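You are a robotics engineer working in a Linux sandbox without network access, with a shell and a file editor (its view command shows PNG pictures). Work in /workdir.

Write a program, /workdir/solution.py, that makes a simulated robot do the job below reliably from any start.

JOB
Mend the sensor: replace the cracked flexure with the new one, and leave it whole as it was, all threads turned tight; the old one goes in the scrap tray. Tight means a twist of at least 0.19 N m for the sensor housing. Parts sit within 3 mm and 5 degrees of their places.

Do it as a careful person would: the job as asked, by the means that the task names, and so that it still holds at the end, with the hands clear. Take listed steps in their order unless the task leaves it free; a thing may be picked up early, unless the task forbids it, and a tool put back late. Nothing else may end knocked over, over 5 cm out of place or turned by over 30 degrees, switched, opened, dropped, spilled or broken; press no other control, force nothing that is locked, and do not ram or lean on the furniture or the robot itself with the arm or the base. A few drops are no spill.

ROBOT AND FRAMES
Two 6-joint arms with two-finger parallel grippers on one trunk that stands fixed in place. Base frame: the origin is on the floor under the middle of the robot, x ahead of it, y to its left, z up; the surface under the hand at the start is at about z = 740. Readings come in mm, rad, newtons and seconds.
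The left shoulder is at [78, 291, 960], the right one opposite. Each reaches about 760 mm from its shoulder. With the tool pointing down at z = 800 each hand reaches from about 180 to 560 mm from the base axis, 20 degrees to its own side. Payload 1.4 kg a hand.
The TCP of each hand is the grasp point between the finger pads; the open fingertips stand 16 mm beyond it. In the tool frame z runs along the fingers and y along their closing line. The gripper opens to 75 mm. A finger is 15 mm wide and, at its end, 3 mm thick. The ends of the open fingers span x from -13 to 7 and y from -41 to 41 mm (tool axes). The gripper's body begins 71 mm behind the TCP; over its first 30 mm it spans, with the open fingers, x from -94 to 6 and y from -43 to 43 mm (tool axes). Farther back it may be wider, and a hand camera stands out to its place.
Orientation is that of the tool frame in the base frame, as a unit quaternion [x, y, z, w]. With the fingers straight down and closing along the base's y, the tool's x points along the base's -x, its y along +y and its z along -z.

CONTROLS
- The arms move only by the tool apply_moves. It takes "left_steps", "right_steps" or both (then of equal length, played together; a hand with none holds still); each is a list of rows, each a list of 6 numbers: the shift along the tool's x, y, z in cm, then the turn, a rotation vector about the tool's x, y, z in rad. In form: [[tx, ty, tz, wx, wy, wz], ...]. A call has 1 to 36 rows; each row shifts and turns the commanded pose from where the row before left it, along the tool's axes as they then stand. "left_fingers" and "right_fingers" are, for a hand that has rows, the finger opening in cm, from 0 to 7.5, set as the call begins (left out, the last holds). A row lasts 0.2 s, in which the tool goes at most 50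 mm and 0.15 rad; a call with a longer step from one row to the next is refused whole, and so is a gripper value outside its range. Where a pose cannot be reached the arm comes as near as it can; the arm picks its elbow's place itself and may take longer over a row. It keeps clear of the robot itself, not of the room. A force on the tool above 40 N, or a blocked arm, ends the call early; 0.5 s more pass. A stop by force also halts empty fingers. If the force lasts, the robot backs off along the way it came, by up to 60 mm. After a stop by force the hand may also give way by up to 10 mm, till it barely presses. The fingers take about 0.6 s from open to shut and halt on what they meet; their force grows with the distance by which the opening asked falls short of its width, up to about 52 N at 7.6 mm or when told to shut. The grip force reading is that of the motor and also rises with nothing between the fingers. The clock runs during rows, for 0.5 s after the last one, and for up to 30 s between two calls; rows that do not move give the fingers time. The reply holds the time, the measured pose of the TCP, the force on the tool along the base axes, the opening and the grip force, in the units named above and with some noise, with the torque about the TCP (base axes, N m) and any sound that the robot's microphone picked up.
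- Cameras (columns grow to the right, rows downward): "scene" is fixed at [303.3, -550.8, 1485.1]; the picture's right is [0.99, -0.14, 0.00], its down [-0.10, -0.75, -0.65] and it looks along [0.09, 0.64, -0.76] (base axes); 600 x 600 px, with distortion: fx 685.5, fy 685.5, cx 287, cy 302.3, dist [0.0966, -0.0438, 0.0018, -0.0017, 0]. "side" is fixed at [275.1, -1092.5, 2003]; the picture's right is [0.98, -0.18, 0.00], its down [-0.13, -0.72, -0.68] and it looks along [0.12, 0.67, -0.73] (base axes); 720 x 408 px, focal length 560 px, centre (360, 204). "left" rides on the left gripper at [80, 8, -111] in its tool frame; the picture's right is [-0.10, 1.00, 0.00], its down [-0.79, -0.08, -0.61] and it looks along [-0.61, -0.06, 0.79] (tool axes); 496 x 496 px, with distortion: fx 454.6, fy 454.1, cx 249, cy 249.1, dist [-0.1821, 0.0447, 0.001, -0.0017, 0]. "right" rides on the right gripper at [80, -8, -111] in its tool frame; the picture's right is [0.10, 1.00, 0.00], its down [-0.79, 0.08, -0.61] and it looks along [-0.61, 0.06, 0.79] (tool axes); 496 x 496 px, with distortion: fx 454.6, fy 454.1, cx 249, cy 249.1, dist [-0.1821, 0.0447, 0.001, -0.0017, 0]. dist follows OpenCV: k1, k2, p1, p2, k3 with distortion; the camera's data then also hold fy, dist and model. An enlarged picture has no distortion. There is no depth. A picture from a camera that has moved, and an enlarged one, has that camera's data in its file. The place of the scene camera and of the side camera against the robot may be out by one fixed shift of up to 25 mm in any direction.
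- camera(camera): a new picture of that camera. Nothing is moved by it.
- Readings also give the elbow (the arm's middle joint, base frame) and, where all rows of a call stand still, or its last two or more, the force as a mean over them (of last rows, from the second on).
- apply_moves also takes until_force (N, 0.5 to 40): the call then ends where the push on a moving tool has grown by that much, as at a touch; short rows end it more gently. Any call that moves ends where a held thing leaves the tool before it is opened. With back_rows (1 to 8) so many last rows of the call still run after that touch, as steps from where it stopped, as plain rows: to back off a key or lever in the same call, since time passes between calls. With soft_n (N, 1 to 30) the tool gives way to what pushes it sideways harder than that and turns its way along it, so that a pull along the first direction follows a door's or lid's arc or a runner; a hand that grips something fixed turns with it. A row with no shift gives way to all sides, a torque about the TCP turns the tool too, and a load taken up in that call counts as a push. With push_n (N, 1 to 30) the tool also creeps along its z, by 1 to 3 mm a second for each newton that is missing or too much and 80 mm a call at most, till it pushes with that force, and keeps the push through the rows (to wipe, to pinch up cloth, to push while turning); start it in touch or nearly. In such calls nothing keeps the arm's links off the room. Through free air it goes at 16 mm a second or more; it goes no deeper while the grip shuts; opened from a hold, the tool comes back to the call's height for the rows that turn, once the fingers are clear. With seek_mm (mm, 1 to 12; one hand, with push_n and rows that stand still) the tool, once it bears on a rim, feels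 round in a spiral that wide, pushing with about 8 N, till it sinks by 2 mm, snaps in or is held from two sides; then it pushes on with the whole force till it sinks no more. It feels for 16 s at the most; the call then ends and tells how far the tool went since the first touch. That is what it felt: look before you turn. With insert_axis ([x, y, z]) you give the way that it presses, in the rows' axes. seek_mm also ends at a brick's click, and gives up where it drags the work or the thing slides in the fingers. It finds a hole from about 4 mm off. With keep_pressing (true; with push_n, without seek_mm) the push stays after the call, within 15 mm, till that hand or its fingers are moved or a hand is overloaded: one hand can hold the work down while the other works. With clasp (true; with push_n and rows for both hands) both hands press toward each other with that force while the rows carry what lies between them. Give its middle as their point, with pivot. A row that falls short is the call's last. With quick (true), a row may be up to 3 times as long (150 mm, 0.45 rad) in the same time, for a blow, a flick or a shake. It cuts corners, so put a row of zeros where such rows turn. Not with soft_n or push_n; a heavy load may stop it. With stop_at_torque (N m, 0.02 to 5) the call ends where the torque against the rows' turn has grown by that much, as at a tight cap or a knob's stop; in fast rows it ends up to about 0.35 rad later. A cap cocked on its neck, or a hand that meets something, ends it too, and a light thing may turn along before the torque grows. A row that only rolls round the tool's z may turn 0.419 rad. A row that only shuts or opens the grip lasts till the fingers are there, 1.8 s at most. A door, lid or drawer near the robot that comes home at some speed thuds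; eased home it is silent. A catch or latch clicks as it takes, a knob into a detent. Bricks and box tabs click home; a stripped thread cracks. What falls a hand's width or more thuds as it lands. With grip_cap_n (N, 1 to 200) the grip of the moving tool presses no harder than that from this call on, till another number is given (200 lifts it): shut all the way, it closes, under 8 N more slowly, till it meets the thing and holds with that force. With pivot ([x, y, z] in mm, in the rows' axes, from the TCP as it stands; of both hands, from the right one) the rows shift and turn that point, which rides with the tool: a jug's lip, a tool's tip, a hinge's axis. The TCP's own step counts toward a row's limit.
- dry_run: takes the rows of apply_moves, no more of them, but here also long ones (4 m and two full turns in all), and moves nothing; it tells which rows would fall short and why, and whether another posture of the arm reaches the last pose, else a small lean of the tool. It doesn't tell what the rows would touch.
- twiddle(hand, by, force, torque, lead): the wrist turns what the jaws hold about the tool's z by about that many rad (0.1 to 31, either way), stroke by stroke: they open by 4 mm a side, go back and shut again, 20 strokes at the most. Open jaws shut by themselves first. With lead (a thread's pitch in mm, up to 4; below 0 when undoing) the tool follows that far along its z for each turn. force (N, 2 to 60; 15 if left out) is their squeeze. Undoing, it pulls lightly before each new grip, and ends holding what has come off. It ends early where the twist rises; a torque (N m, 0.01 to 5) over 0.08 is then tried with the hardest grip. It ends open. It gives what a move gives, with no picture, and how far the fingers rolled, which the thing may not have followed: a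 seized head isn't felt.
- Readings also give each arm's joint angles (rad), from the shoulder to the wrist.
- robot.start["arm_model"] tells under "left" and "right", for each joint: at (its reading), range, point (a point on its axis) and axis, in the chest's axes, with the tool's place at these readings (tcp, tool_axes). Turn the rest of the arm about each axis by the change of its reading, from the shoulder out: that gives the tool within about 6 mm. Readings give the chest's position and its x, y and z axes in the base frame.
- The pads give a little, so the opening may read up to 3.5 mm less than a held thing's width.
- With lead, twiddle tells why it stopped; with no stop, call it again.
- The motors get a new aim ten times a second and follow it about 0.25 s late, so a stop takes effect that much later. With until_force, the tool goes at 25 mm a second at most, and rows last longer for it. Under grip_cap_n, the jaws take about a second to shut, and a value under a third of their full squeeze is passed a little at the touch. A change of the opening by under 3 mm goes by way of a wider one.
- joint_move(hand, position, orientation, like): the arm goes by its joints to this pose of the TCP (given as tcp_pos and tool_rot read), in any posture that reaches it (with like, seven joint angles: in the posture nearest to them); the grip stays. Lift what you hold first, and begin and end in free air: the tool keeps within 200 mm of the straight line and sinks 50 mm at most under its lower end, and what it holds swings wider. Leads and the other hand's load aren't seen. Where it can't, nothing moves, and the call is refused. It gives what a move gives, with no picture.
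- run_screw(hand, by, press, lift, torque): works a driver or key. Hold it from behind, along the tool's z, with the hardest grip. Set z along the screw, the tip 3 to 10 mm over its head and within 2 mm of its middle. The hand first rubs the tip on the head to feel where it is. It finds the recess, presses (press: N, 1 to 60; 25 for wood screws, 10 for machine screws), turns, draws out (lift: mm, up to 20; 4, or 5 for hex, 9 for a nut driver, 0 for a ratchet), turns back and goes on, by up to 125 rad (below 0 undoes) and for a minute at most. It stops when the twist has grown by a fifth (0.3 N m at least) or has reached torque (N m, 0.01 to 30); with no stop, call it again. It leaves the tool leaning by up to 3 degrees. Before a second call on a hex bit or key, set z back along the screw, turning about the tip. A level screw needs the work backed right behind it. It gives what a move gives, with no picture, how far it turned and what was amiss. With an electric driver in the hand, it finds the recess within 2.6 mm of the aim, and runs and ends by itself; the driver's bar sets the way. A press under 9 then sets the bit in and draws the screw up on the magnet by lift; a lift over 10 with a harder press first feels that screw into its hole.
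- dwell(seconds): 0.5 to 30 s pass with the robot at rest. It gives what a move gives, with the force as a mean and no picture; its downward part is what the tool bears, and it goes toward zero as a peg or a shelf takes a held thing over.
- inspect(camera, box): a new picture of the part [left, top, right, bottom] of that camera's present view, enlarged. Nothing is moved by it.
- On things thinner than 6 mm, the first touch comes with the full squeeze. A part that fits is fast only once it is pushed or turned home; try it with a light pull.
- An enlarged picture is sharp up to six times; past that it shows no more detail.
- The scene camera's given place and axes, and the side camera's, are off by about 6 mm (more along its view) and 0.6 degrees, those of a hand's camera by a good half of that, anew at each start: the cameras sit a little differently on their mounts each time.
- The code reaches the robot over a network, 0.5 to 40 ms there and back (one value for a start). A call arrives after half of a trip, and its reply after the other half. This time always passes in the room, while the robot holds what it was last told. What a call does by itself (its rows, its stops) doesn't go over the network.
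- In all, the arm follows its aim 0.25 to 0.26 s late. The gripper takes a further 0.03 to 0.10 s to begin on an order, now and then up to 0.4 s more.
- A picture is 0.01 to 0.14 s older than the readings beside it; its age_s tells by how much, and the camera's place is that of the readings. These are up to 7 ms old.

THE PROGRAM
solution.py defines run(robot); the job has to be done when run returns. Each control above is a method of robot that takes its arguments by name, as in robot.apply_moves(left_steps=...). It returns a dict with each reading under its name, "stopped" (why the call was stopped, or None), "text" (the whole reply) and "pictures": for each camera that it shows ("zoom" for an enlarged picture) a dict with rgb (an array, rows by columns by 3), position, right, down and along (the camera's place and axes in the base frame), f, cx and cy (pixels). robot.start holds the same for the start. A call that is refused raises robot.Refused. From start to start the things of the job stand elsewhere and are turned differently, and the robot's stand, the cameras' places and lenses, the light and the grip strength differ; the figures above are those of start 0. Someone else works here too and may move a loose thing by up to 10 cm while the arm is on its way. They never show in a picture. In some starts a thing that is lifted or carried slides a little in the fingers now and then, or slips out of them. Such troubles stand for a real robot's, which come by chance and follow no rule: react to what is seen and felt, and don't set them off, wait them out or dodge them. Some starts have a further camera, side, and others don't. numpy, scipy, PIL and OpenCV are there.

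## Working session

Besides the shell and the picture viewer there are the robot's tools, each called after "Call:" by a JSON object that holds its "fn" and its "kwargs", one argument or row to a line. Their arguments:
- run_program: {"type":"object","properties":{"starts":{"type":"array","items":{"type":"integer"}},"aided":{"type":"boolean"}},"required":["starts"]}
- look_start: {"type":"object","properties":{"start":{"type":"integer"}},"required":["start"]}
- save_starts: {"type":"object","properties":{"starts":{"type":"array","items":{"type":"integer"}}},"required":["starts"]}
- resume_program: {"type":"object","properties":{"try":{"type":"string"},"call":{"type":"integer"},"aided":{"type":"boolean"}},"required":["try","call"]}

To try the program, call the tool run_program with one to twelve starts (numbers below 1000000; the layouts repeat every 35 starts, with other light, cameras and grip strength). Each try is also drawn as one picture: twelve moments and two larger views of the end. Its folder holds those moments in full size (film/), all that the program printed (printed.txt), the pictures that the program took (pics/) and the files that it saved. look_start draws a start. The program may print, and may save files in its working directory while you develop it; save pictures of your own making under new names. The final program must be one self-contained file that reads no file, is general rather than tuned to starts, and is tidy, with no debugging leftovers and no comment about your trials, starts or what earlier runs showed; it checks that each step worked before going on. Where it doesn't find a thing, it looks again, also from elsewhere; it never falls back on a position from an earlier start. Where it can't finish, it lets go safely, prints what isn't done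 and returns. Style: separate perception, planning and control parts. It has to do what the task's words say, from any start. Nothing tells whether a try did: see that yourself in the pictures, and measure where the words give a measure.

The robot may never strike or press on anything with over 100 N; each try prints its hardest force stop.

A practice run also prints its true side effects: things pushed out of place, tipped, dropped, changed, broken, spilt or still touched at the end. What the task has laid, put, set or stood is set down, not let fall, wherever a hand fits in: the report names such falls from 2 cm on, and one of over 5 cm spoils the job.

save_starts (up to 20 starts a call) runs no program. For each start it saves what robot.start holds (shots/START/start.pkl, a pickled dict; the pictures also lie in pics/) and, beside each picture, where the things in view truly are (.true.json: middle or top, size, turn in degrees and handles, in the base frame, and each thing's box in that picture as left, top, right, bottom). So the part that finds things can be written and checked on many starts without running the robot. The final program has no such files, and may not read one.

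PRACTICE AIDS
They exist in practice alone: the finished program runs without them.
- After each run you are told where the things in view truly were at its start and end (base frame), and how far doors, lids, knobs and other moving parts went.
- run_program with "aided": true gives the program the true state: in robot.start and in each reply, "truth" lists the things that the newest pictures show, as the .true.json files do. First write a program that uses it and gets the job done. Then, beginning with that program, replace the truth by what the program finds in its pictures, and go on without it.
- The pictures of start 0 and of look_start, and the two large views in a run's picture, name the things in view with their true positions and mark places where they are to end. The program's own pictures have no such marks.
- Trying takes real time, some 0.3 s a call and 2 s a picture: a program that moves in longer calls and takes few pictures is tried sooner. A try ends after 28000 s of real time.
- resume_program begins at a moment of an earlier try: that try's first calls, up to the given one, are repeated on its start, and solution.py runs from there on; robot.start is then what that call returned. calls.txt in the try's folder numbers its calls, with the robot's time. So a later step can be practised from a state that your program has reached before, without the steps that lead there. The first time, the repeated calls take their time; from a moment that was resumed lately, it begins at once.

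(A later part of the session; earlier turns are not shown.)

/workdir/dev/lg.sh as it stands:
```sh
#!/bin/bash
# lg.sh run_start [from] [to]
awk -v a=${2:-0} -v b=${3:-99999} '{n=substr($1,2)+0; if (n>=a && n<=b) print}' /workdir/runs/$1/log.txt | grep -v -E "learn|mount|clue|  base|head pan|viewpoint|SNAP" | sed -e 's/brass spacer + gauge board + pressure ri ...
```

```bash
cd /workdir; n=$(grep -m1 "TROUBLE" runs/028_start22/log.txt | sed 's/\[\([0-9]*\).*/\1/'); echo $n; W=190 dev/lg.sh 028_start22 $((n-8)) $((n+130)) | grep -v "STEP" | grep -v "observe\|at grasp\|hold [SGC] " ; grep SNAP runs/028_start22/log.txt | tail -1 | cut -c1-420;  ls runs/028_start22/dbg | awk -F_ -v n=$n '$1>=n-1 && $1<=n+14' | tr '\n' ' '; W=190 dev/lg.sh 028_start22 1200 1235 | grep -v STEP
```

```text
206
[198] over site TRUTH [378.0, -10.0, 820.0] yaw -78.0 tilt 5 mine [378. -8.9 825.6] yaw -1 lean 0.1 [-0.05 -0.56 0.55 -0.08 0.07 -0.51]
[203] lowered 13.02 [16.01 6.34 13.02 1.69 -4.03 -0.04]
[206] hold STACK 0.32 93 [-0.64 0.29 -0.84 0.67 0.19 1.5 ]
[206] !!! TROUBLE the STACK is not seen in the fingers
[209] hold STACK 0.35 101 [-2.38 0.19 1.66 -4.19 3.59 -4.44]
[209] site STACK 6.83 ('table', ([293.01, 236.66, 740. ]), (0.6981317007977318))
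[215] lowered 15.84 [-0.74 -1.48 15.84 -0.52 0.41 -0.13]
[241] grasp G 100.00 None None
[241] grasp G 100.00 None None
[241] grasp G 11.05 right -51.57
[256] site G 100.00 None
[256] site G 100.00 None
[256] site G 5.69 ('table', ([266.01, -23.54, 765.15]), (0.17453292519943295))
[261] lowered -4.29 [-1.3 2.64 -4.29 1.76 1.34 -0.41]
[264] grasp G 100.00 None None
[264] grasp G 100.00 None None
[264] grasp G 3.08 right 55.69
[277] site G 100.00 None
[277] site G 100.00 None
[277] site G 1.73 ('table', ([261.01, -13.54, 765.15]), (0.5235987755982988))
[282] lowered 0.73 [-0.96 -0.7 0.73 0.49 0.34 0.04]
[285] grasp G 100.00 None None
[285] grasp G 100.00 None None
[285] grasp G 2.57 right 49.83
[296] site G 100.00 None
[296] site G 100.00 None
[296] site G 1.73 ('table', ([261.01, -13.54, 765.15]), (0.5235987755982988))
[301] lowered 0.45 [-1.46 2.1 0.45 0.48 0.33 0.24]
[304] grasp G 100.00 None None
[304] grasp G 100.00 None None
[304] grasp G 2.57 right 49.57
[316] site G 100.00 None
[316] site G 100.00 None
[316] site G 1.74 ('table', ([261.01, -13.54, 765.15]), (0.5235987755982988))
[321] lowered 0.76 [-0.03 3.93 0.76 0.87 0.2 0.12]
[324] grasp G 100.00 None None
[324] grasp G 100.00 None None
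[324] grasp G 2.57 right 49.71
[335] site G 100.00 None
[335] site G 100.00 None
[335] site G 1.73 ('table', ([261.01, -13.54, 765.15]), (0.5235987755982988))
[218 343s 767] SNAP [('new flexure', [375.0, -10.0, 778.0], 0), ('stylus', [379.0, -175.0, 791.0], 0), ('sensor housing', [313.0, 114.0, 769.0], 0), ('gauge board', [293.0, 241.0, 754.0], 20), ('pressure ring', [329.0, 283.0, 745.0], 0), ('brass spacer', [273.0, 216.0, 745.0], 0), ('cracked flexure', [505.0, 53.0, 750.0], 0)]
0206_093_holdmiss.jpg 0207_094_recover.jpg 0209_095_holdmiss.jpg 0218_096_lost.jpg [1200] hold G 0.79 112 [ 0.11 0.01 -0.12 -0.1 -0.32 0. ]
[1202] lowered 0.40 [-1.16 3.63 0.4 0.87 0.27 0.03]
[1205] observe G 0.82 139 [ 0.07 0.89 0.74 -0.99 -0.82 -0.34] TRUTH [254.0, 15.0, 765.0] yaw 31.0 tilt 90 mine [256.9 21.4 766.3] yaw 119 lean 90.4
[1205] grasp G 100.00 None None
[1205] grasp G 100.00 None None
[1205] grasp G 2.57 right 49.52
[1208] observe G 0.82 141 [-1.28 -0.1 -0.97 0.01 -0.16 -0.21] TRUTH [254.0, 15.0, 765.0] yaw 31.0 tilt 90 mine [255.6 21.3 765.3] yaw 119 lean 90.4
[1210] observe G 0.82 138 [-0.38 0.37 0.14 0.51 -1.17 0.57] TRUTH [254.0, 15.0, 765.0] yaw 31.0 tilt 90 mine [255.2 21.6 765.4] yaw 120 lean 90.6
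[1212] observe G 0.81 133 [ 0.7 -0.63 -0.17 0.13 -0.1 -0.04] TRUTH [254.0, 15.0, 765.0] yaw 31.0 tilt 90 mine [255.9 21. 765.3] yaw 120 lean 90.5
[1212] at grasp [ 0.2 -0.05 0.84 -0.34 -0.02 0.11]
[1215] hold G 0.78 109 [-0.14 0.01 -0.38 -0.08 0.03 -0.02]
[1215] site G 100.00 None
[1215] site G 100.00 None
[1215] site G 1.51 ('table', ([261.01, 11.46, 765.15]), (4.014257279586958))
[1218] hold G 0.79 111 [ 0.02 0. -0.02 0.11 -0.17 0.05]
[1220] lowered 0.51 [-0.34 0.94 0.51 0.98 1.23 -0.1 ]
[1223] observe G 0.79 134 [-5.12 -2.67 0.94 -1.41 -0.81 0.13] TRUTH [250.0, 10.0, 765.0] yaw 31.0 tilt 90 mine [252.3 15.1 766.7] yaw 120 lean 90.2
[1223] grasp G 100.00 None None
[1223] grasp G 100.00 None None
[1223] grasp G 3.27 right 49.73
[1226] observe G 0.78 134 [-0.26 0.9 -1.13 0.03 0.01 -0.35] TRUTH [250.0, 10.0, 765.0] yaw 31.0 tilt 90 mine [252.1 16. 765.5] yaw 120 lean 90.1
[1228] observe G 0.80 134 [-0.41 0.54 -0.05 -0.51 -0.35 0.27] TRUTH [250.0, 10.0, 765.0] yaw 31.0 tilt 90 mine [251.6 16.6 765.4] yaw 119 lean 90.7
[1230] observe G 0.78 128 [ 0.73 -0.61 0.04 0.04 0.03 -0.09] TRUTH [250.0, 10.0, 765.0] yaw 31.0 tilt 90 mine [252.4 16. 765.5] yaw 119 lean 90.7
[1231] at grasp [ 0.3 -0.48 -0.87 0.06 0.24 -0.1 ]
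[1234] hold G 0.76 107 [ 0.09 -0.03 0.1 -0.18 -0.21 -0.22]
[1234] site G 100.00 None
[1234] site G 100.00 None
[1234] site G 1.51 ('table', ([261.01, 11.46, 765.15]), (4.014257279586958))
```

```bash
cd /workdir; ls; wc -l src/*; cat b.sh; cat src/a_geometry.py src/b_parts.py
```

```text
__pycache__
b.sh
dev
old
pics
runs
shots
solution.py
src
src_022
src_023
src_026
start0
   327 src/a_geometry.py
   129 src/b_parts.py
   539 src/c_vision.py
   202 src/d_control.py
   350 src/e_planning.py
   264 src/f_scout.py
   469 src/g_job.py
    82 src/z_debug.py
  2362 total
#!/bin/bash
# ./b.sh [state.pkl]  : development build;  ./b.sh final : tidy build
cd /workdir
if [ "$1" = final ]; then cat src/[a-y]_*.py | grep -v '#D$' | sed 's/  #F$//' > solution.py
else cat src/[a-z]_*.py | grep -v '#F$' > solution.py; [ -n "$1" ] && echo "RESUME = '/workdir/$1'" >> solution.py; [ -n "$INJ" ] && echo "INJECT = $INJ" >> solution.py; fi
python -m py_compile solution.py && wc -l solution.py; python -m pyflakes solution.py 2>/dev/null | head
"""Mend the force sensor: take it apart, swap the flexure, put it together again.

Lengths are in mm, angles in rad, poses are 4 x 4 matrices. The work frame is the
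robot's base frame, pinned to the sensor's base plate as the hand cameras see it.
"""
import collections
import copy
import itertools

import cv2
import numpy as np
from scipy.spatial.transform import Rotation


class Trouble(Exception):
    """A step did not work; weight tells how much of the robot's patience that uses up."""

    weight = 1.0


class Missing(Trouble):
    """A long search has not turned a thing up."""

    weight = 3.0


class NoWay(Trouble):
    """A move was planned, but the arm cannot make it."""

    weight = 0.5


# ======================================================================== geometry

UP = np.array([0.0, 0.0, 1.0])
MIDDLE = np.array([400.0, 0.0, 800.0])  # of the space that the hands work in


def rot(w):
    return Rotation.from_rotvec(w).as_matrix()


def rotvec(R):
    return Rotation.from_matrix(R).as_rotvec()


def pose(p=(0, 0, 0), R=np.eye(3)):
    T = np.eye(4)
    T[:3, :3], T[:3, 3] = R, p
    return T


def upright(p, yaw=0.0):
    return pose(p, rot(yaw * UP))


def inv(T):
    return pose(-T[:3, :3].T @ T[:3, 3], T[:3, :3].T)


def apply(T, points):
    return np.asarray(points, float) @ T[:3, :3].T + T[:3, 3]


def unit(v):
    return v / np.maximum(np.linalg.norm(v, axis=-1, keepdims=True), 1e-12)


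def norm(v):
    return float(np.linalg.norm(v))


def wrap(angle, period=2 * np.pi):
    return (angle + period / 2) % period - period / 2


def yaw_of(T):
    return np.arctan2(-T[..., 0, 1], T[..., 1, 1])


def lean_of(T):
    return np.arccos(np.clip(T[2, 2], -1, 1))


def apart(A, B):
    """Level distance between two poses."""
    return norm(A[:2, 3] - B[:2, 3])


def raised(T, dz):
    return pose(dz * UP) @ T


def at_height(T, z):
    return raised(T, z - T[2, 3])


def levelled(T, pivot):
    """T, set upright by a turn about its point pivot."""
    return upright(apply(T, pivot), yaw_of(T)) @ pose(-np.array(pivot, float))


def backed(T, distance):
    """The tool pose T, drawn back along the fingers."""
    return T @ pose(-distance * UP)


def spun(T, angle):
    """T, turned about its own z."""
    return T @ upright((0, 0, 0), angle)


def offset(A, B):
    """Shift and turn that lead from pose A to pose B, in the work frame's axes."""
    return np.r_[B[:3, 3] - A[:3, 3], rotvec(B[:3, :3] @ A[:3, :3].T)]


def displaced(T, d):
    T = np.array(T, float)
    T[..., :3, 3] += d[..., :3]
    T[..., :3, :3] = rot(d[..., 3:]) @ T[..., :3, :3]
    return T


def closeness(poses, T, shift, turn):
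    """From 1 for poses that equal T towards 0 for those that differ by much more than this shift or turn."""
    shifts, turns = poses[:, :3, 3] - T[:3, 3], rotvec(poses[:, :3, :3] @ T[:3, :3].T)
    return np.exp(-((shifts / shift) ** 2 + (turns / turn) ** 2).sum(1))


def line(A, B, pace, turn=0.12):
    """Poses along the straight way from A to B, at most pace mm and turn rad apart."""
    way = offset(A, B)
    count = int(max(1, np.ceil(norm(way[:3]) / pace), np.ceil(norm(way[3:]) / turn)))
    return [displaced(A, way * k / count) for k in range(1, count + 1)]


def tool_pose(p, yaw, pitch=0.0):
    """Fingers down, closing line level; pitch leans the fingertips away from the camera."""
    return pose(p, rot(yaw * UP) @ rot([0, -pitch, 0]) @ np.diag([-1.0, 1.0, -1.0]))


def circle(radius, count):
    a = (np.arange(count) + 0.5) * 2 * np.pi / count
    return radius * np.c_[np.cos(a), np.sin(a), 0 * a]


def slab(start, way, low, high):
    way = np.where(np.abs(way) < 1e-9, 1e-9, way)
    a, b = (low - start) / way, (high - start) / way
    return np.minimum(a, b), np.maximum(a, b)


def across(points, out, eye):
    """Normals of a level edge that are square to the line of sight; out is its normal in the level."""
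    N = unit(np.cross(np.cross(UP, out), points - eye))
    return N * np.sign((N * out).sum(1))[:, None]


class Box:
    """A flat block with rounded edges."""

    def __init__(self, low, high, bevel=0.0):
        self.low, self.high, self.bevel = np.array(low, float), np.array(high, float), bevel
        self.top = self.high[2]

    def beside(self, points):
        """Level distance of points from the solid, below zero within its outline."""
        x, y = (np.maximum(self.low[k] - points[..., k], points[..., k] - self.high[k]) for k in (0, 1))
        return np.hypot(np.maximum(x, 0), np.maximum(y, 0)) + np.minimum(np.maximum(x, y), 0)

    def entry(self, eye, ways, grow=0.0):
        """Where each ray eye + t * way enters the solid (inf if it misses)."""
        a, b = slab(eye, ways, self.low - grow, self.high + grow)
        return np.where(a.max(1) < b.min(1), a.max(1), np.inf)

    def outline(self, eye, step=2.5):
        """Points and outward normals of the outline as seen from eye."""
        low, high, points, normals = self.low + self.bevel, self.high - self.bevel, [], []
        for k, sign in itertools.product((0, 1), (-1, 1)):
            along = np.arange(self.low[1 - k] + 2, self.high[1 - k] - 1.99, step)
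            P = np.zeros((len(along), 3))
            P[:, 1 - k], P[:, k] = along, high[k] if sign > 0 else low[k]
            P[:, 2] = low[2] if (eye[k] - P[0, k]) * sign > 0 else high[2]
            N = across(P, np.tile(sign * np.eye(3)[k], (len(P), 1)), eye)
            points.append(P + self.bevel * N)
            normals.append(N)
        return np.vstack(points), np.vstack(normals)


class Cylinder:
    """An upright cylinder."""

    def __init__(self, radius, low, high, xy=(0, 0)):
        self.radius, self.low, self.high, self.xy = radius, low, high, np.array(xy, float)
        self.top = high

    def shifted(self, dz):
        return type(self)(self.radius, self.low + dz, self.high + dz, self.xy)

    def hull(self, grow=0.0):
        rim = circle(self.radius + grow, 16)
        return np.vstack([rim + [*self.xy, self.low - grow], rim + [*self.xy, self.high + grow]])

    def beside(self, points):
        return np.hypot(points[..., 0] - self.xy[0], points[..., 1] - self.xy[1]) - self.radius

    def entry(self, eye, ways, grow=0.0):
        o = eye[:2] - self.xy
        A, B = np.maximum((ways[:, :2] ** 2).sum(1), 1e-12), ways[:, :2] @ o
        D = B * B - A * (o @ o - (self.radius + grow) ** 2)
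        root = np.sqrt(np.maximum(D, 0))
        a, b = slab(eye[2], ways[:, 2], self.low - grow, self.high + grow)
        a, b = np.maximum(a, (-B - root) / A), np.minimum(b, (root - B) / A)
        return np.where((D > 0) & (a < b), a, np.inf)

    def rims(self):
        """Heights of the round edges that are wide enough to be seen."""
        return (self.high - 0.2, self.low + 0.2) if self.radius > 3 else ()

    def sides(self, eye, step=2.0):
        """Points and outward normals of the two straight outlines."""
        o = eye[:2] - self.xy
        z = np.arange(self.low + 1, self.high - 0.99, step) if norm(o) > 1.05 * self.radius else np.zeros(0)
        half = np.arccos(min(1.0, self.radius / max(norm(o), 1e-9)))
        a = np.repeat(np.arctan2(o[1], o[0]) + np.array([-half, half]), len(z))
        N = np.c_[np.cos(a), np.sin(a), 0 * a]
        return N * self.radius + np.c_[np.tile(self.xy, (len(a), 1)), np.tile(z, 2)], N


class Ball(Cylinder):
    """The ball that fills a cylinder as high as it is wide."""

    @property
    def centre(self):
        return np.r_[self.xy, self.low + self.radius]

    def entry(self, eye, ways, grow=0.0):
        t = ways @ (self.centre - eye) / (ways ** 2).sum(1)
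        depth = (self.radius + grow) ** 2 - ((eye + t[:, None] * ways - self.centre) ** 2).sum(1)
        return np.where(depth > 0, t - np.sqrt(np.abs(depth) / (ways ** 2).sum(1)), np.inf)

    def rims(self):
        return ()

    def sides(self, eye, step=1.0):
        way = unit(eye - self.centre)
        level = unit(np.cross(UP + 1e-6, way))
        N = circle(1.0, int(2 * np.pi * self.radius / step)) @ np.array([level, np.cross(way, level), way])
        return self.centre + self.radius * N, N


def in_sight(points, eye, solids, grow=0.0, reach=1.0):
    """Which points no solid hides; with reach=inf, which have none behind them either."""
    free = np.ones(len(points), bool)
    for solid in solids:
        free &= solid.entry(eye, points - eye, grow) >= reach
    return free


class Chain:
    """Kinematics of one arm."""

    def __init__(self, start, side):
        model = start["arm_model"][side]
        chest = pose(start["chest position"], np.array(start["chest axes"]).T)
        self.used = [k for k, axis in enumerate(model["axis"]) if norm(axis) > 0.5]
        self.at, self.limits = np.array(model["at"])[self.used], np.array(model["range"])[self.used]
        self.points = apply(chest, np.array(model["point"])[self.used])
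        self.axes = unit(np.array(model["axis"])[self.used] @ chest[:3, :3].T)
        self.tool = chest @ pose(model["tcp"], rot(rotvec(np.array(model["tool_axes"]).T)))
        self.sense, self.shoulder = np.sign(self.axes[0, 2]), self.points[0]

    def forward(self, q):
        """Tool axes, tool place and Jacobian for each row of joint angles."""
        R, shift, axes, points = np.tile(np.eye(3), (len(q), 1, 1)), np.zeros((len(q), 3)), [], []
        for k in range(6):
            axes.append(R @ self.axes[k])
            points.append(R @ self.points[k] + shift)
            R = R @ rot((q[:, k] - self.at[k])[:, None] * self.axes[k])
            shift = points[-1] - R @ self.points[k]
        p, axes, points = R @ self.tool[:3, 3] + shift, np.stack(axes, 1), np.stack(points, 1)
        jacobian = np.concatenate([np.cross(axes, p[:, None] - points), axes], 2).transpose(0, 2, 1)
        return R @ self.tool[:3, :3], p, jacobian

    def bearing(self, points):
        way = points - self.shoulder
        return np.arctan2(way[..., 1], way[..., 0])

    def inverse(self, poses, near=None):
        """Joint angles for each pose, and how far they miss it."""
        if near is None:
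            bearing = self.bearing(poses[:, :3, 3])
            q = np.tile([0, 0.7, 1.3, 1.1, 1.57, 0], (len(poses), 1))
            q[:, 0], q[:, 5] = self.sense * bearing, self.sense * wrap(bearing - yaw_of(poses))
        else:
            q = near.copy()
        weight = np.array([1, 1, 1, 200, 200, 200.0])
        for _ in range(9 if near is None else 4):
            R, p, J = self.forward(q)
            turn = rotvec(poses[:, :3, :3] @ R.transpose(0, 2, 1))
            miss, J = np.c_[poses[:, :3, 3] - p, turn] * weight, J * weight[:, None]
            Jt = J.transpose(0, 2, 1)
            step = np.linalg.solve(Jt @ J + 30 * np.eye(6), Jt @ miss[..., None])[..., 0]
            q += step / np.maximum(1, np.abs(step).max(1, keepdims=True) / 0.4)
            q[:, 2] = np.maximum(q[:, 2], 0.3)
        return q, np.linalg.norm(miss, axis=1)

    def between(self, A, B, pace):
        """Poses from A to B, with all joints turning evenly."""
        ends = np.array([A, B])
        first, last = self.inverse(ends, self.inverse(ends)[0])[0]
        R, p, _ = self.forward(np.linspace(first, last, int(np.abs(last - first) @ [400, 400, 300, 250, 200, 80] / pace / 1.5) + 2))
        return np.array([A, *map(pose, p[1:-1], R[1:-1]), B])

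    def margin(self, q):
        """Distance of the nearest joint from its limit, or of the elbow from nearly straight."""
        low = np.where(np.arange(6) == 2, 0.4, self.limits[:, 0])
        return np.minimum(q - low, self.limits[:, 1] - q).min(1)

    def sensitivity(self, q):
        """How offsets of the joints, of the tool and of the arm's foot displace the tool."""
        R, p, J = self.forward(q)
        tool, foot = np.zeros((len(q), 6, 6)), np.tile(np.eye(6), (len(q), 1, 1))
        tool[:, :3, :3] = tool[:, 3:, 3:] = R
        foot[:, :3, 3:] = np.cross(np.eye(3), p[:, None] - MIDDLE).transpose(0, 2, 1)
        return np.concatenate([J, tool, foot], 2)


# =========================================================================== things

TABLE = 740.0
PIN_SPACING = 19.7
PIN_TOP = 76.0
THREAD_LENGTH, LEAD = 4.6, 1.5 / (2 * np.pi)  # LEAD: the housing's rise for each rad


def round_mark(radius, z, xy=(0, 0)):
    """Points and outward normals of a level circle."""
    out = circle(1.0, int(np.clip(radius * 3, 14, 80)))
    return out * radius + [*xy, z], out


def polygon_mark(corners, z, step=1.8):
    """Points and outward normals of a level polygon whose corners go round to the left."""
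    corners, points, normals = np.c_[corners, np.full(len(corners), z)], [], []
    for a, b in zip(corners, np.roll(corners, -1, 0)):
        count = max(1, int(norm(b - a) / step))
        points.append(a + (np.arange(count)[:, None] + 0.5) / count * (b - a))
        normals.append(np.tile(unit(np.cross(b - a, UP)), (count, 1)))
    return np.vstack(points), np.vstack(normals)


def joined(marks):
    return np.vstack([m[0] for m in marks]), np.vstack([m[1] for m in marks])


def rectangle(x, y, centre=(0, 0)):
    return np.array([(x, y), (-x, y), (-x, -y), (x, -y)]) + centre


class Part:
    """A part of the sensor, with its origin in the middle of its underside.

    seat is its height over the table when fitted, body the cylinder that the fingers take,
    tip how high over the origin the fingertips end, marks the edges on the body's ends.
    """

    def __init__(self, name, seat, colour, body, marks, tip=3.0, more=(), pinned=False):
        self.name, self.seat, self.colour, self.body, self.tip, self.pinned = name, seat, colour, body, tip, pinned
        self.solids, self.marks = [body, *more], marks
        self.height, self.middle = max(solid.high for solid in self.solids), (body.low + body.high) / 2 * UP

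    @property
    def prone(self):
        """The part's pose on its side, with its body over the origin and its foot towards x."""
        foot = min(self.solids, key=lambda solid: solid.low)
        slope = np.arctan2(self.body.radius - foot.radius, foot.high)
        return pose(self.body.radius * UP) @ self.tilted(slope - np.pi / 2)

    def tilted(self, angle):
        """The part's pose with its middle at the origin, turned about y."""
        return pose(R=rot([0, angle, 0])) @ pose(-self.middle)

    def overturned(self, T):
        """The pose T with top and underside changed over."""
        return T @ pose(self.middle) @ self.tilted(np.pi)


def ring(name, seat, colour, height, bore, pattern=()):
    holes = [(bore, (0, 0)), (2.65, (0, -PIN_SPACING)), (2.65, (0, PIN_SPACING))]
    marks = [round_mark(radius, z, xy) for z in (0, height) for radius, xy in holes]
    marks += [polygon_mark(corners, height) for corners in pattern]
    return Part(name, seat, colour, Cylinder(25.15, 0, height), marks, pinned=True)


WINDOW = np.array([(7.3, 1.9), (14.6, 1.9), (10.6, 10.6), (1.9, 14.6), (1.9, 7.3)])
WINDOWS = [WINDOW @ rot(k * np.pi / 2 * UP)[:2, :2] for k in range(4)]
GAUGES = [rectangle(2, 3, centre) for centre in rectangle(10.5, 5)]

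OLD = ring("cracked flexure", 32, "warm", 12, 4.45, WINDOWS)
NEW = ring("new flexure", 32, "plain", 12, 4.45, WINDOWS)
SPACER = ring("brass spacer", 44, "warm", 10, 14.0)
GAUGE = ring("gauge board", 54, "green", 12, 7.2, GAUGES)
CLAMP = ring("pressure ring", 66, "plain", 10.4, 14.0)
HOUSING = Part("housing", 24, "blue", Cylinder(29.3, 0, 58.3), [round_mark(5.6, 58.3), round_mark(26, 0)], tip=31.5)
RUBY = Ball(3.7, 84.1, 91.5)
STYLUS = Part("stylus", 36, "ruby", Cylinder(9, 46.4, 62), [], tip=48,
              more=[Cylinder(4, 0, 46.4), Cylinder(2, 62, 84.5), RUBY])
AS_FOUND = [OLD, SPACER, GAUGE, CLAMP, HOUSING, STYLUS]
MENDED = [NEW, SPACER, GAUGE, CLAMP, HOUSING, STYLUS]

# The base's frame lies on the table, with y through its two tabs and its two pins, and x away from the robot.
PLATE = [Box((-50, -50, 0), (50, 50, 11.8), 0.9), Box((-11.85, 45, 0), (11.85, 72.65, 3.7), 0.6),
         Box((-11.85, -72.65, 0), (11.85, -45, 3.7), 0.6)]
PLATE_OUTLINE = [(50, -50), (50, 50), (12, 50), (12, 72.5), (-12, 72.5), (-12, 50),
                 (-50, 50), (-50, -50), (-12, -50), (-12, -72.5), (12, -72.5), (12, -50)]
COLLAR = Cylinder(29.2, 12, 24)
BOSS = Cylinder(25.5, 24, 31.6)
PINS = [Cylinder(2, 32, PIN_TOP - 2, (0, side * PIN_SPACING)) for side in (-1, 1)]

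TRAY_FLOOR, TRAY_WALL = 4.0, 25.0
TRAY = [Box((-55, -55, 0), (55, 55, TRAY_FLOOR)),
        Box((-55, -55, 0), (-51, 55, TRAY_WALL)), Box((51, -55, 0), (55, 55, TRAY_WALL)),
        Box((-55, -55, 0), (55, -51, TRAY_WALL)), Box((-55, 51, 0), (55, 55, TRAY_WALL))]
SPARES = Box((-85, -45, 0), (85, 45, 6))
SOCKET, SOCKET_BORE = Cylinder(8.5, 6, 36, (45, 0)), 4.9


def stacked(parts, origin):
    """The solids and marks of parts that sit as in the sensor, measured from the height origin."""
    if HOUSING in parts:
        parts = parts[parts.index(HOUSING):]
    solids = [solid.shifted(part.seat - origin) for part in parts for solid in part.solids]
    marks = [(P + (part.seat - origin) * UP, out) for part in parts for P, out in part.marks]
    return solids, marks


class Pile:
    """One part, or several on top of each other.

    T is the pose of the lowest (None while it is lost), depth how far the pile must rise to come free of
    what it sits in, hints the sites where it may be if lost. A fallen pile may lie anyhow.
    """

    def __init__(self, parts, T, depth=0.0, hints=(), fallen=False):
        self.parts, self.foot, self.T, self.depth = list(parts), parts[0], T, depth
        self.hints, self.fallen, self.misses = list(hints), fallen, 0
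        self.solids, self.marks = stacked(self.parts, self.foot.seat)
        self.height = max(solid.high for solid in self.solids)
        self.width = 2 * self.foot.body.radius
        self.opening = min(75.0, self.width + (12 if fallen else 16))
        self.name = " + ".join(part.name for part in parts)

    def hull(self, grow=0.0):
        return np.vstack([solid.hull(grow) for solid in self.solids])
```

```bash
cd /workdir; cat src/e_planning.py
```

```text
# ======================================================================== planning

PINCH, WRIST = np.array([-1.0, 0, 11]), np.array([-44.0, 0, -240])
FINGERTIP = [(-4, 0, 18), (5.8, 0, 18)]
FAR, NEAR = 70.0, 28.0  # how far back from a grasp the hand stops to look
YAWS, PITCHES = np.arange(36) * np.pi / 18, np.array([-0.5, -0.35, -0.2, 0.0, 0.2, 0.35, 0.55, 0.7])
SLANTS = np.array([-0.75, -0.68, -0.6, -0.5, -0.4, -0.15, 0.15, 0.5, 0.6, 0.7, 0.8, 0.9])  # pitches for fallen parts
ON_SIDE, OVERTURNED = 1.0, 2.2  # leans from which on a part counts as such
HOPELESS = 100.0
TRUNK = [Box((-300, -450, 0), (164, 450, 868)), *(Cylinder(60, 0, 1060, (60, side * 300)) for side in (-1, 1))]
# The hands keep to the bench round the sensor: off the wall at its left and the leaflets that lean behind it.
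BOUNDS = [Box((-500, 440, 0), (900, 900, 900)), *(Box((170 + z / 2, -900, 0), (900, 900, z + 30)) for z in range(0, 270, 60))]


def hand_shape(gap):
    """The hand as points in the tool's frame, each with the radius of the matter round it."""
    z = np.array([17.5, 10, 3, -10, -22, -35, -48, -62])
    back, thick = np.interp(-z, [-16.3, 10, 62], [-4, -27, -72]), np.interp(-z, [-16.3, 10, 62], [3.3, 7.5, 33])
    finger = np.vstack([np.c_[0 * z + 6, 0 * z, z], np.c_[0 * z + 6, thick, z], np.c_[back, 0 * z, z],
                        np.c_[back / 2, thick / 2, z]])
    shape = [(*point, 0) for side in (-1, 1) for point in on_finger(finger, gap, side)]
    shape += [(x, y, -82, 15) for x in (-80, -55, -30, -5) for y in (-55, -28, 0, 28, 55)]
    shape += [(80, -10, -126, 23), (80, 10, -126, 23), (103, 0, -137, 8)]
    shape += [(30, 0, -125, 30), (-44, 0, -150, 45), (-44, 0, -220, 45)]
    return np.array(shape)


def load_shape(hand):
    if hand.load is None:
        return np.zeros((0, 4))
    points = apply(hand.held, np.vstack([hand.load.hull(), np.zeros(3)]))
    return np.c_[points, np.zeros(len(points))]


def spread_over(poses, shape):
    return shape[:, :3] @ poses[:, :3, :3].transpose(0, 2, 1) + poses[:, None, :3, 3]


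def headroom(poses, shape, things, margins):
    """How far a shape at each pose could sink before it comes, by each margin, too near a thing or meets the table."""
    points = spread_over(poses, shape)
    low = points[..., 2] - shape[:, 3]
    room = np.tile(low.min(1) - TABLE, (len(margins), 1))
    for T, solids in things:
        local = apply(inv(T), points)
        for solid in solids:
            beside, over = solid.beside(local) - shape[:, 3], low - T[2, 3] - solid.top
            room = np.minimum(room, [np.where(beside < margin, over, np.inf).min(1) for margin in margins])
    return room


def grasp_of(part, yaw, pitch):
    """The tool's pose in the frame of a part that it holds."""
    T = tool_pose((0, 0, 0), yaw, pitch)
    return pose([*-apply(T, PINCH)[:2], part.tip - apply(T, FINGERTIP)[:, 2].min()]) @ T


def grasps_of(part, T):
    """Grasps of a part at the pose T, a row for each way of gripping and a column for each of YAWS, and their prices.

    A part on its side or overturned is best taken aslant, so that the wrist can give it a quarter turn.
    """
    if lean_of(T) < ON_SIDE:
        rows, price = [grasp_of(part, 0, pitch) for pitch in PITCHES], 3 * np.abs(PITCHES - 0.25)[:, None] + 0 * YAWS
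    elif lean_of(T) > OVERTURNED:
        rows = [part.overturned(np.eye(4)) @ grasp_of(part, 0, pitch) for pitch in SLANTS]
        price = 5 * np.abs(np.abs(SLANTS) - 0.7)[:, None] + 0 * YAWS
    else:
        frame = inv(T) @ upright(apply(T, part.middle) - part.tip * UP, np.arctan2(T[1, 2], T[0, 2]))
        ways = np.array(list(itertools.product((6.0, 4.0, 2.0), (0, np.pi), SLANTS)))
        rows = [frame @ raised(grasp_of(part, yaw, pitch), -depth) for depth, yaw, pitch in ways]
        rows = [raised(grasp, max(0, 2.5 - apply(grasp, FINGERTIP)[:, 2].min())) for grasp in rows]
        price = (5 * np.abs(np.abs(ways[:, 2]) - 0.7) + 1.5 * (6 - ways[:, 0]))[:, None] + HOPELESS * (YAWS > 0)
    return np.array([[upright((0, 0, 0), yaw) @ grasp for yaw in YAWS] for grasp in rows]), price


class Site:
    """A place for a pile: its pose T there, and how deep it slides in. price makes a site less welcome."""

    def __init__(self, kind, T, depth=0.0, price=0.0):
        self.kind, self.T, self.depth, self.price = kind, T, depth, price

    @property
    def mouth(self):
        return self.T[2, 3] + self.depth

    def turns(self, pile):
        """The columns of YAWS by which a pile may be turned here. A stack goes back on the pins as it was."""
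        if self.kind == "base" and pile.foot.pinned:
            return [0] if len(pile.parts) > 1 else [0, len(YAWS) // 2]
        return list(range(len(YAWS)))


class Bench:
    """What is known of the table and the things on it."""

    STEP, HALF = 5.0, 420.0

    def __init__(self, base):
        self.base, self.tower, self.piles = base, list(AS_FOUND), [Pile([NEW], None)]
        self.tray = self.spares = None
        self.unscrewed, self.tight = 0.0, True  # the housing: its turn from the tight seat, and whether that was felt
        ticks = np.arange(-self.HALF, self.HALF + 1, self.STEP)
        self.cells = np.stack(np.meshgrid(ticks, ticks, [0], indexing="ij"), -1)[:, :, 0] + base[:3, 3]
        self.bare = np.zeros(self.cells.shape[:2], bool)

    def pile_of(self, part):
        return next((pile for pile in self.piles if part in pile.parts), None)

    def seat(self, part):
        """Where a part goes on the base; the housing only gets to the start of its thread."""
        height = part.seat + THREAD_LENGTH * (part is HOUSING)
        mouth = HOUSING.seat + HOUSING.height if part is STYLUS else PIN_TOP
        return Site("base", raised(self.base, height), mouth - height)

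    def site(self, kind):
        if kind == "tray":
            return Site(kind, raised(self.tray, TRAY_FLOOR), TRAY_WALL - TRAY_FLOOR)
        return Site(kind, self.spares @ pose([*SOCKET.xy, SOCKET.low]), SOCKET.high - SOCKET.low)

    def fixtures(self):
        """Poses and solids of the base, the tray and the spares board, as far as they are found."""
        found = [(self.base, [*PLATE, COLLAR, BOSS, *PINS, *stacked(self.tower, 0)[0]]),
                 (self.tray, TRAY), (self.spares, [SPARES, SOCKET])]
        return [(at_height(T, TABLE), solids) for T, solids in found if T is not None]

    def floor(self, point):
        """The height of the table, or of the fixture on it, under a point."""
        tops = [solids[0].top for T, solids in self.fixtures() if solids[0].beside(apply(inv(T), point)) < 0]
        return TABLE + max(tops, default=0)

    def grounded(self, pile, T):
        """The pose T of a pile, raised onto what it rests on if it was measured lower."""
        hull = apply(T, pile.hull())
        lowest = hull[hull[:, 2].argmin()]
        return raised(T, max(0, min(self.floor(lowest), self.floor(T[:3, 3])) - lowest[2] - 1))

    def occupied(self, pile, T):
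        """Whether another ring is known to be where this one would be at T."""
        known = [(raised(self.base, part.seat), part) for part in self.tower]
        known += [(other.T @ pose((part.seat - other.foot.seat) * UP), part)
                  for other in self.piles if other.T is not None for part in other.parts]
        return pile.foot.pinned and any(norm(apply(F, part.middle) - apply(T, pile.foot.middle)) < 6
                                        for F, part in known if part.pinned and part not in pile.parts)

    def astray(self):
        """The piles that lie on the base, and the rings that don't lie flat on the table, the highest first."""
        def propped(pile):
            underside = pile.T[2, 3] + pile.foot.body.radius * np.sin(lean_of(pile.T))
            high = pile.fallen and underside > self.floor(pile.T[:3, 3]) + 7
            return pile.foot.pinned and (high or lean_of(pile.T) > ON_SIDE)

        piles = sorted((pile for pile in self.piles if pile.T is not None), key=lambda pile: -pile.T[2, 3])
        return [pile for pile in piles if apart(pile.T, self.base) < 60 or propped(pile)]

    def things(self, but=None):
        """Poses and solids of all that is known, or feared, to stand on the table."""
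        things = self.fixtures()
        for pile in (pile for pile in self.piles if pile is not but):
            for T in [site.T for site in pile.hints] if pile.T is None else [self.grounded(pile, pile.T)]:
                hull, middle = apply(T, pile.hull()), apply(T, pile.height / 2 * UP) * [1, 1, 0]
                radius = np.linalg.norm((hull - middle)[:, :2], axis=1).max()
                things.append((pose(middle), [Cylinder(radius, 0, hull[:, 2].max())]))
        return things

    def away_from(self, point):
        return np.linalg.norm((self.cells - point)[..., :2], axis=2)

    def on_table(self, point):
        """Whether bare table or known things surround a point, as they don't a picture on the leaflet."""
        around = np.abs(self.away_from(point) - 50) < 10
        return around.any() and (self.bare | (self.beside_things() < 14))[around].mean() > 0.3

    def beside_things(self):
        return np.min([solid.beside(apply(inv(T), self.cells)) for T, solids in self.things() for solid in solids], 0)

    def room_in(self, cells):
        return cv2.distanceTransform(cells.astype(np.uint8), cv2.DIST_L2, 5) * self.STEP

    def strangeness(self, points):
        """How much of each row of points hangs low over cells that show neither bare table nor a known thing."""
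        room = self.room_in(self.bare | (self.beside_things() < 14))
        ij = np.clip(np.round((points - self.cells[0, 0])[..., :2] / self.STEP), 0, len(room) - 1).astype(int)
        return ((room[ij[..., 0], ij[..., 1]] < 8) * np.exp((TABLE - points[..., 2]) / 25)).sum(1)

    def free_spots(self, count=5):
        """Roomy spots on the table near the base."""
        room = np.minimum(self.room_in(self.bare), self.beside_things() - 8)
        price = self.away_from(self.base[:3, 3]) / 100 + np.maximum(62 - room, 0) / 8 + HOPELESS * (room < 34)
        price += np.maximum(265 - self.cells[..., 0], 0) / 25  # near the robot
        price += np.maximum(apply(inv(self.base), self.cells)[..., 0], 0) / 100  # near the leaflet
        return [Site("table", pose(self.cells[i, j]), price=-value)
                for _, i, j, value in peaks(-price[None], count, 9) if -value < HOPELESS]


class Planner:
    """Chooses hands, grasps, viewpoints and ways."""

    def __init__(self, hands, bench=None):
        self.hands, self.bench, self.failed = hands, bench, []

    def home(self, hand):
        return hand.trunk @ tool_pose([330, hand.chain.shoulder[1], 1130], 0.0, 0.8)

    def things(self, hand, but=None):
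        return [(hand.trunk, TRUNK), *(self.bench.things(but) if self.bench else [])]

    def bounds(self):
        return [(self.bench.base, BOUNDS)] if self.bench else []

    def strain(self, hand, poses, shape, but=None, clear=1.2):
        """What speaks against each pose: joints near their limits, the other arm's side, things, past failures."""
        readings, margin = hand.as_read(poses)
        strain = np.where(margin < 0.06, HOPELESS, 12 * np.maximum(0.35 - margin, 0) ** 1.5)
        strain += np.maximum(-np.sign(hand.chain.shoulder[1]) * poses[:, 1, 3] - 110, 0) / 50
        kept = strain < HOPELESS
        if kept.any():
            tight = headroom(poses[kept], shape, self.things(hand, but), (3, 8, 15)) < clear
            against = headroom(readings[kept], shape[shape[:, 3] > 0], [(np.eye(4), TRUNK)], (4,))[0] < 10
            outside = headroom(poses[kept], shape, self.bounds(), (-30, -15, 0, 15, 30)) < clear
            strain[kept] += [HOPELESS, 2, 0.7] @ tight + HOPELESS * against + [4, 3, 2, 1, 0.5] @ outside
        failures = sum(closeness(poses, T, 90, 0.3) for side, T in self.failed if side == hand.side)
        return strain + 5 * failures + HOPELESS * (failures > 1.4)

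    def cost(self, hand, pile, T, grasps, depth):
        """The cost of each grasp for working on a pile at the pose T, coming, looking and going included."""
        shape, tools = hand_shape(pile.opening), T @ grasps
        cost = self.strain(hand, tools, shape, pile)
        for stations in (backed(tools, FAR), raised(tools, depth + 25)):
            kept = cost < HOPELESS
            if kept.any():
                cost[kept] = np.maximum(cost[kept], self.strain(hand, stations[kept], shape, pile))
        target, eyes = apply(T, pile.foot.body.high * UP), (backed(tools, 40) @ hand.mount)[:, :3, 3]
        for F, solids in self.bench.things(pile):
            aside = [solid for solid in solids if solid.beside(apply(inv(F), target)) > 22]
            cost += 5 * ~in_sight(apply(inv(F), eyes), apply(inv(F), target), [s for s in aside if s.top + F[2, 3] > target[2] + 15], 12)
        return cost + 0.5 * self.bench.strangeness(spread_over(tools, shape))

    def taking(self, hand, pile):
        """The table of grasps for a pile where it lies, and that of their costs."""
        T = self.bench.grounded(pile, pile.T)
        grasps, cost = grasps_of(pile.foot, T)
        cost[cost < HOPELESS] += self.cost(hand, pile, T, grasps[cost < HOPELESS], pile.depth)
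        rows = np.argsort(cost.min(1))[:max(1, min(12, (cost.min(1) < HOPELESS).sum()))]
        return grasps[rows], cost[rows]

    def hems_in(self, other, pile):
        """Whether the pile would be much harder to take if the other one were on the bench too."""
        without = min(self.taking(hand, pile)[1].min() for hand in self.hands)
        self.bench.piles.append(other)
        beside = min(self.taking(hand, pile)[1].min() for hand in self.hands)
        self.bench.piles.remove(other)
        note('hems in', without, beside)  #D
        return beside > without + 2.5

    def choose_grasp(self, pile, sites, busy):
        """The hand and the grasp that serve best both to take the pile and to bring it to one of the sites."""
        best = (HOPELESS, None, None)
        for hand in self.hands:
            grasps, take = self.taking(hand, pile)
            grasps = grasps.reshape(-1, 4, 4)
            for site in sites if take.min() < best[0] else ():
                bring = self.cost(hand, pile, self.bench.grounded(pile, site.T), grasps, site.depth)
                bring = np.min([np.roll(bring.reshape(take.shape), -turn, 1) for turn in site.turns(pile)], 0)
                total = (take + bring).ravel() + site.price + 2.0 * (hand is not busy)
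                best = min(best, (total.min(), hand, grasps[total.argmin()]), key=lambda choice: choice[0])
        note('grasp', pile.name, best[0], best[1] and best[1].side, best[1] and np.degrees(np.arcsin(-best[2][2, 0])))  #D
        return best[1:]

    def choose_site(self, hand, sites, yaw=None):
        """The site for what the hand holds, and by how much the pile is to be turned in it."""
        pile, best = hand.load, (HOPELESS, None, None)
        for site in sites:
            turns = YAWS[site.turns(pile)]
            grasps = np.array([spun(pose(3 * UP), turn) for turn in turns]) @ inv(hand.held)
            cost = self.cost(hand, pile, self.bench.grounded(pile, site.T), grasps, site.depth) + site.price
            cost += 0.3 * np.abs(wrap(yaw_of(site.T @ grasps) - (yaw_of(hand.pose) if yaw is None else yaw)))
            best = min(best, (cost.min(), site, turns[cost.argmin()]), key=lambda choice: choice[0])
        note('site', pile.name, best[0], best[1] and (best[1].kind, best[1].T[:3, 3], best[2]))  #D
        return best[1:]

    def choose_arc(self, hands, busy):
        """The hand, the pitch and the widest range of yaws for turning the housing."""
        seat, pile, best = self.bench.seat(HOUSING), Pile([HOUSING], None), (0.0, None, 0.0, 0.0, 0.0)
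        for hand, pitch in itertools.product(hands, (0.0, 0.2, 0.35)):
            yaws = hand.chain.bearing(seat.T[:3, 3]) + np.arange(-24, 25) * 0.1
            grasps = np.array([grasp_of(HOUSING, yaw, pitch) for yaw in yaws])
            cost = self.cost(hand, pile, pose(seat.T[:3, 3]), grasps, seat.depth)
            for good, run in itertools.groupby(range(len(yaws)), lambda k: cost[k] < min(cost.min() + 1.3, HOPELESS)):
                run = list(run)
                worth = (min(len(run), 36) - 3 * cost[run].mean() - 8 * abs(pitch - 0.2) - 6 * (hand is not busy))
                if good and len(run) > 12 and worth + HOPELESS > best[0]:
                    spare = max(0, len(run) - 36) * 0.05
                    best = (worth + HOPELESS, hand, pitch, yaws[run[0]] + spare, yaws[run[-1]] - spare)
        if best[1] is None:
            raise Trouble("no hand has room to turn the housing")
        note('arc', best[0], best[1].side, *best[2:])  #D
        return best[1:]

    def viewpoint(self, hand, target, distance, swing=0.0, pitch=0.15):
        """A tool pose that has the target ahead of the fingers, turned by about swing from the arm's bearing."""
        ahead = apply(hand.mount, distance * unit(np.array([0.28, -0.34, 1] if hand.load else [0, -0.22, 1])))
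        options = np.array(list(itertools.product(np.arange(-6, 7) * 0.3, (-0.5, -0.3, -0.1, 0.05, 0.2, 0.35, 0.5))))
        bearing = hand.chain.bearing(target)
        poses = np.array([tool_pose(target, bearing + yaw, lean) for yaw, lean in options]) @ pose(-ahead)
        shape = np.vstack([hand_shape(75), load_shape(hand)])
        cost = self.strain(hand, poses, shape, clear=20 if hand.load else 35)
        cost += HOPELESS * (headroom(poses, shape, self.bounds(), (10,))[0] < 15)
        cost += np.abs(options[:, 0] - swing) + 3 * np.abs(options[:, 1] - pitch)
        cost += [20 * ~in_sight(target[None], eye, TRUNK, 10)[0] for eye in (poses @ hand.mount)[:, :3, 3]]
        return poses[cost.argmin()], cost.min()

    def routes(self, hand, goal):
        """Ways to the goal, the most direct first. A load stays as low as the things under it allow."""
        start, loaded = hand.pose, hand.load is not None
        pace, beside, over = (16, 18, 14) if loaded else (30, 28, 25)
        shape = np.vstack([hand_shape(hand.gap), load_shape(hand)])
        middle = (start[:3, 3] + goal[:3, 3]) / 2
        middle[0], middle[2] = np.clip(middle[0], 300, 400), max(middle[2], 860)
        via, routes = tool_pose(middle, hand.chain.bearing(middle), 0.25), []
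        direct = [np.array(sweep(hand, start, goal, pivot, pace)) for pivot in (np.zeros(3), WRIST)]
        for poses in direct * loaded:
            poses[1:-1, 2, 3] = min(start[2, 3], goal[2, 3])
        round_about = [np.array(sweep(hand, start, via, pivot, pace) + sweep(hand, via, goal, pivot, pace))
                       for pivot in (np.zeros(3), WRIST)]
        for rank, poses in enumerate([*direct, hand.chain.between(start, goal, pace), *round_about]):
            robot, *others = self.things(hand) + self.bounds()
            room = np.minimum(headroom(poses, shape, [robot], (2,))[0] + 8, headroom(poses, shape, others, (beside,))[0])
            z = poses[:, 2, 3] + np.maximum(over - room, 0)
            steps = np.abs(np.arange(len(z)) - np.arange(len(z))[:, None])
            poses[:, 2, 3] = (z - 1.5 * pace * np.maximum(steps - 1, 0)).max(1)
            plain = np.array([*line(start, poses[0], pace), *poses, *line(poses[-1], goal, pace)])
            way = np.array([*hand.eased(plain[:-1]), goal])
            lean = np.linalg.norm(rotvec(way[:, :3, :3] @ plain[:, :3, :3].transpose(0, 2, 1)), axis=1).max()
            margin = hand.as_read(way[1:])[1].min() if z.max() < 1200 and lean < 0.6 else -np.inf
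            routes.append((min(margin, 0.05) - 0.01 * lean - 1e-3 * (rank > 1) - 1e-5 * len(way), way))
        return [way for margin, way in sorted(routes, key=lambda route: -route[0]) if margin > -0.1]


def sweep(hand, A, B, pivot, pace):
    """Poses from A to B: the tool's point pivot goes straight, and the wrist turns the way round that it can."""
    bearings = [hand.chain.bearing(T[:3, 3]) for T in (A, B)]
    yaws = [bearing + wrap(yaw_of(T) - bearing) for T, bearing in zip((A, B), bearings)]
    A, B = (pose(apply(T, pivot), rot(-yaw * UP) @ T[:3, :3]) for T, yaw in zip((A, B), yaws))
    way, turn = offset(A, B), yaws[1] - yaws[0]
    count = int(max(1, norm(way[:3]) / pace, np.hypot(turn, norm(way[3:])) / 0.12)) + 1
    return [displaced(displaced(A, way * s), np.r_[0, 0, 0, 0, 0, yaws[0] + turn * s]) @ pose(-pivot)
            for s in np.linspace(0, 1, count + 1)]
```

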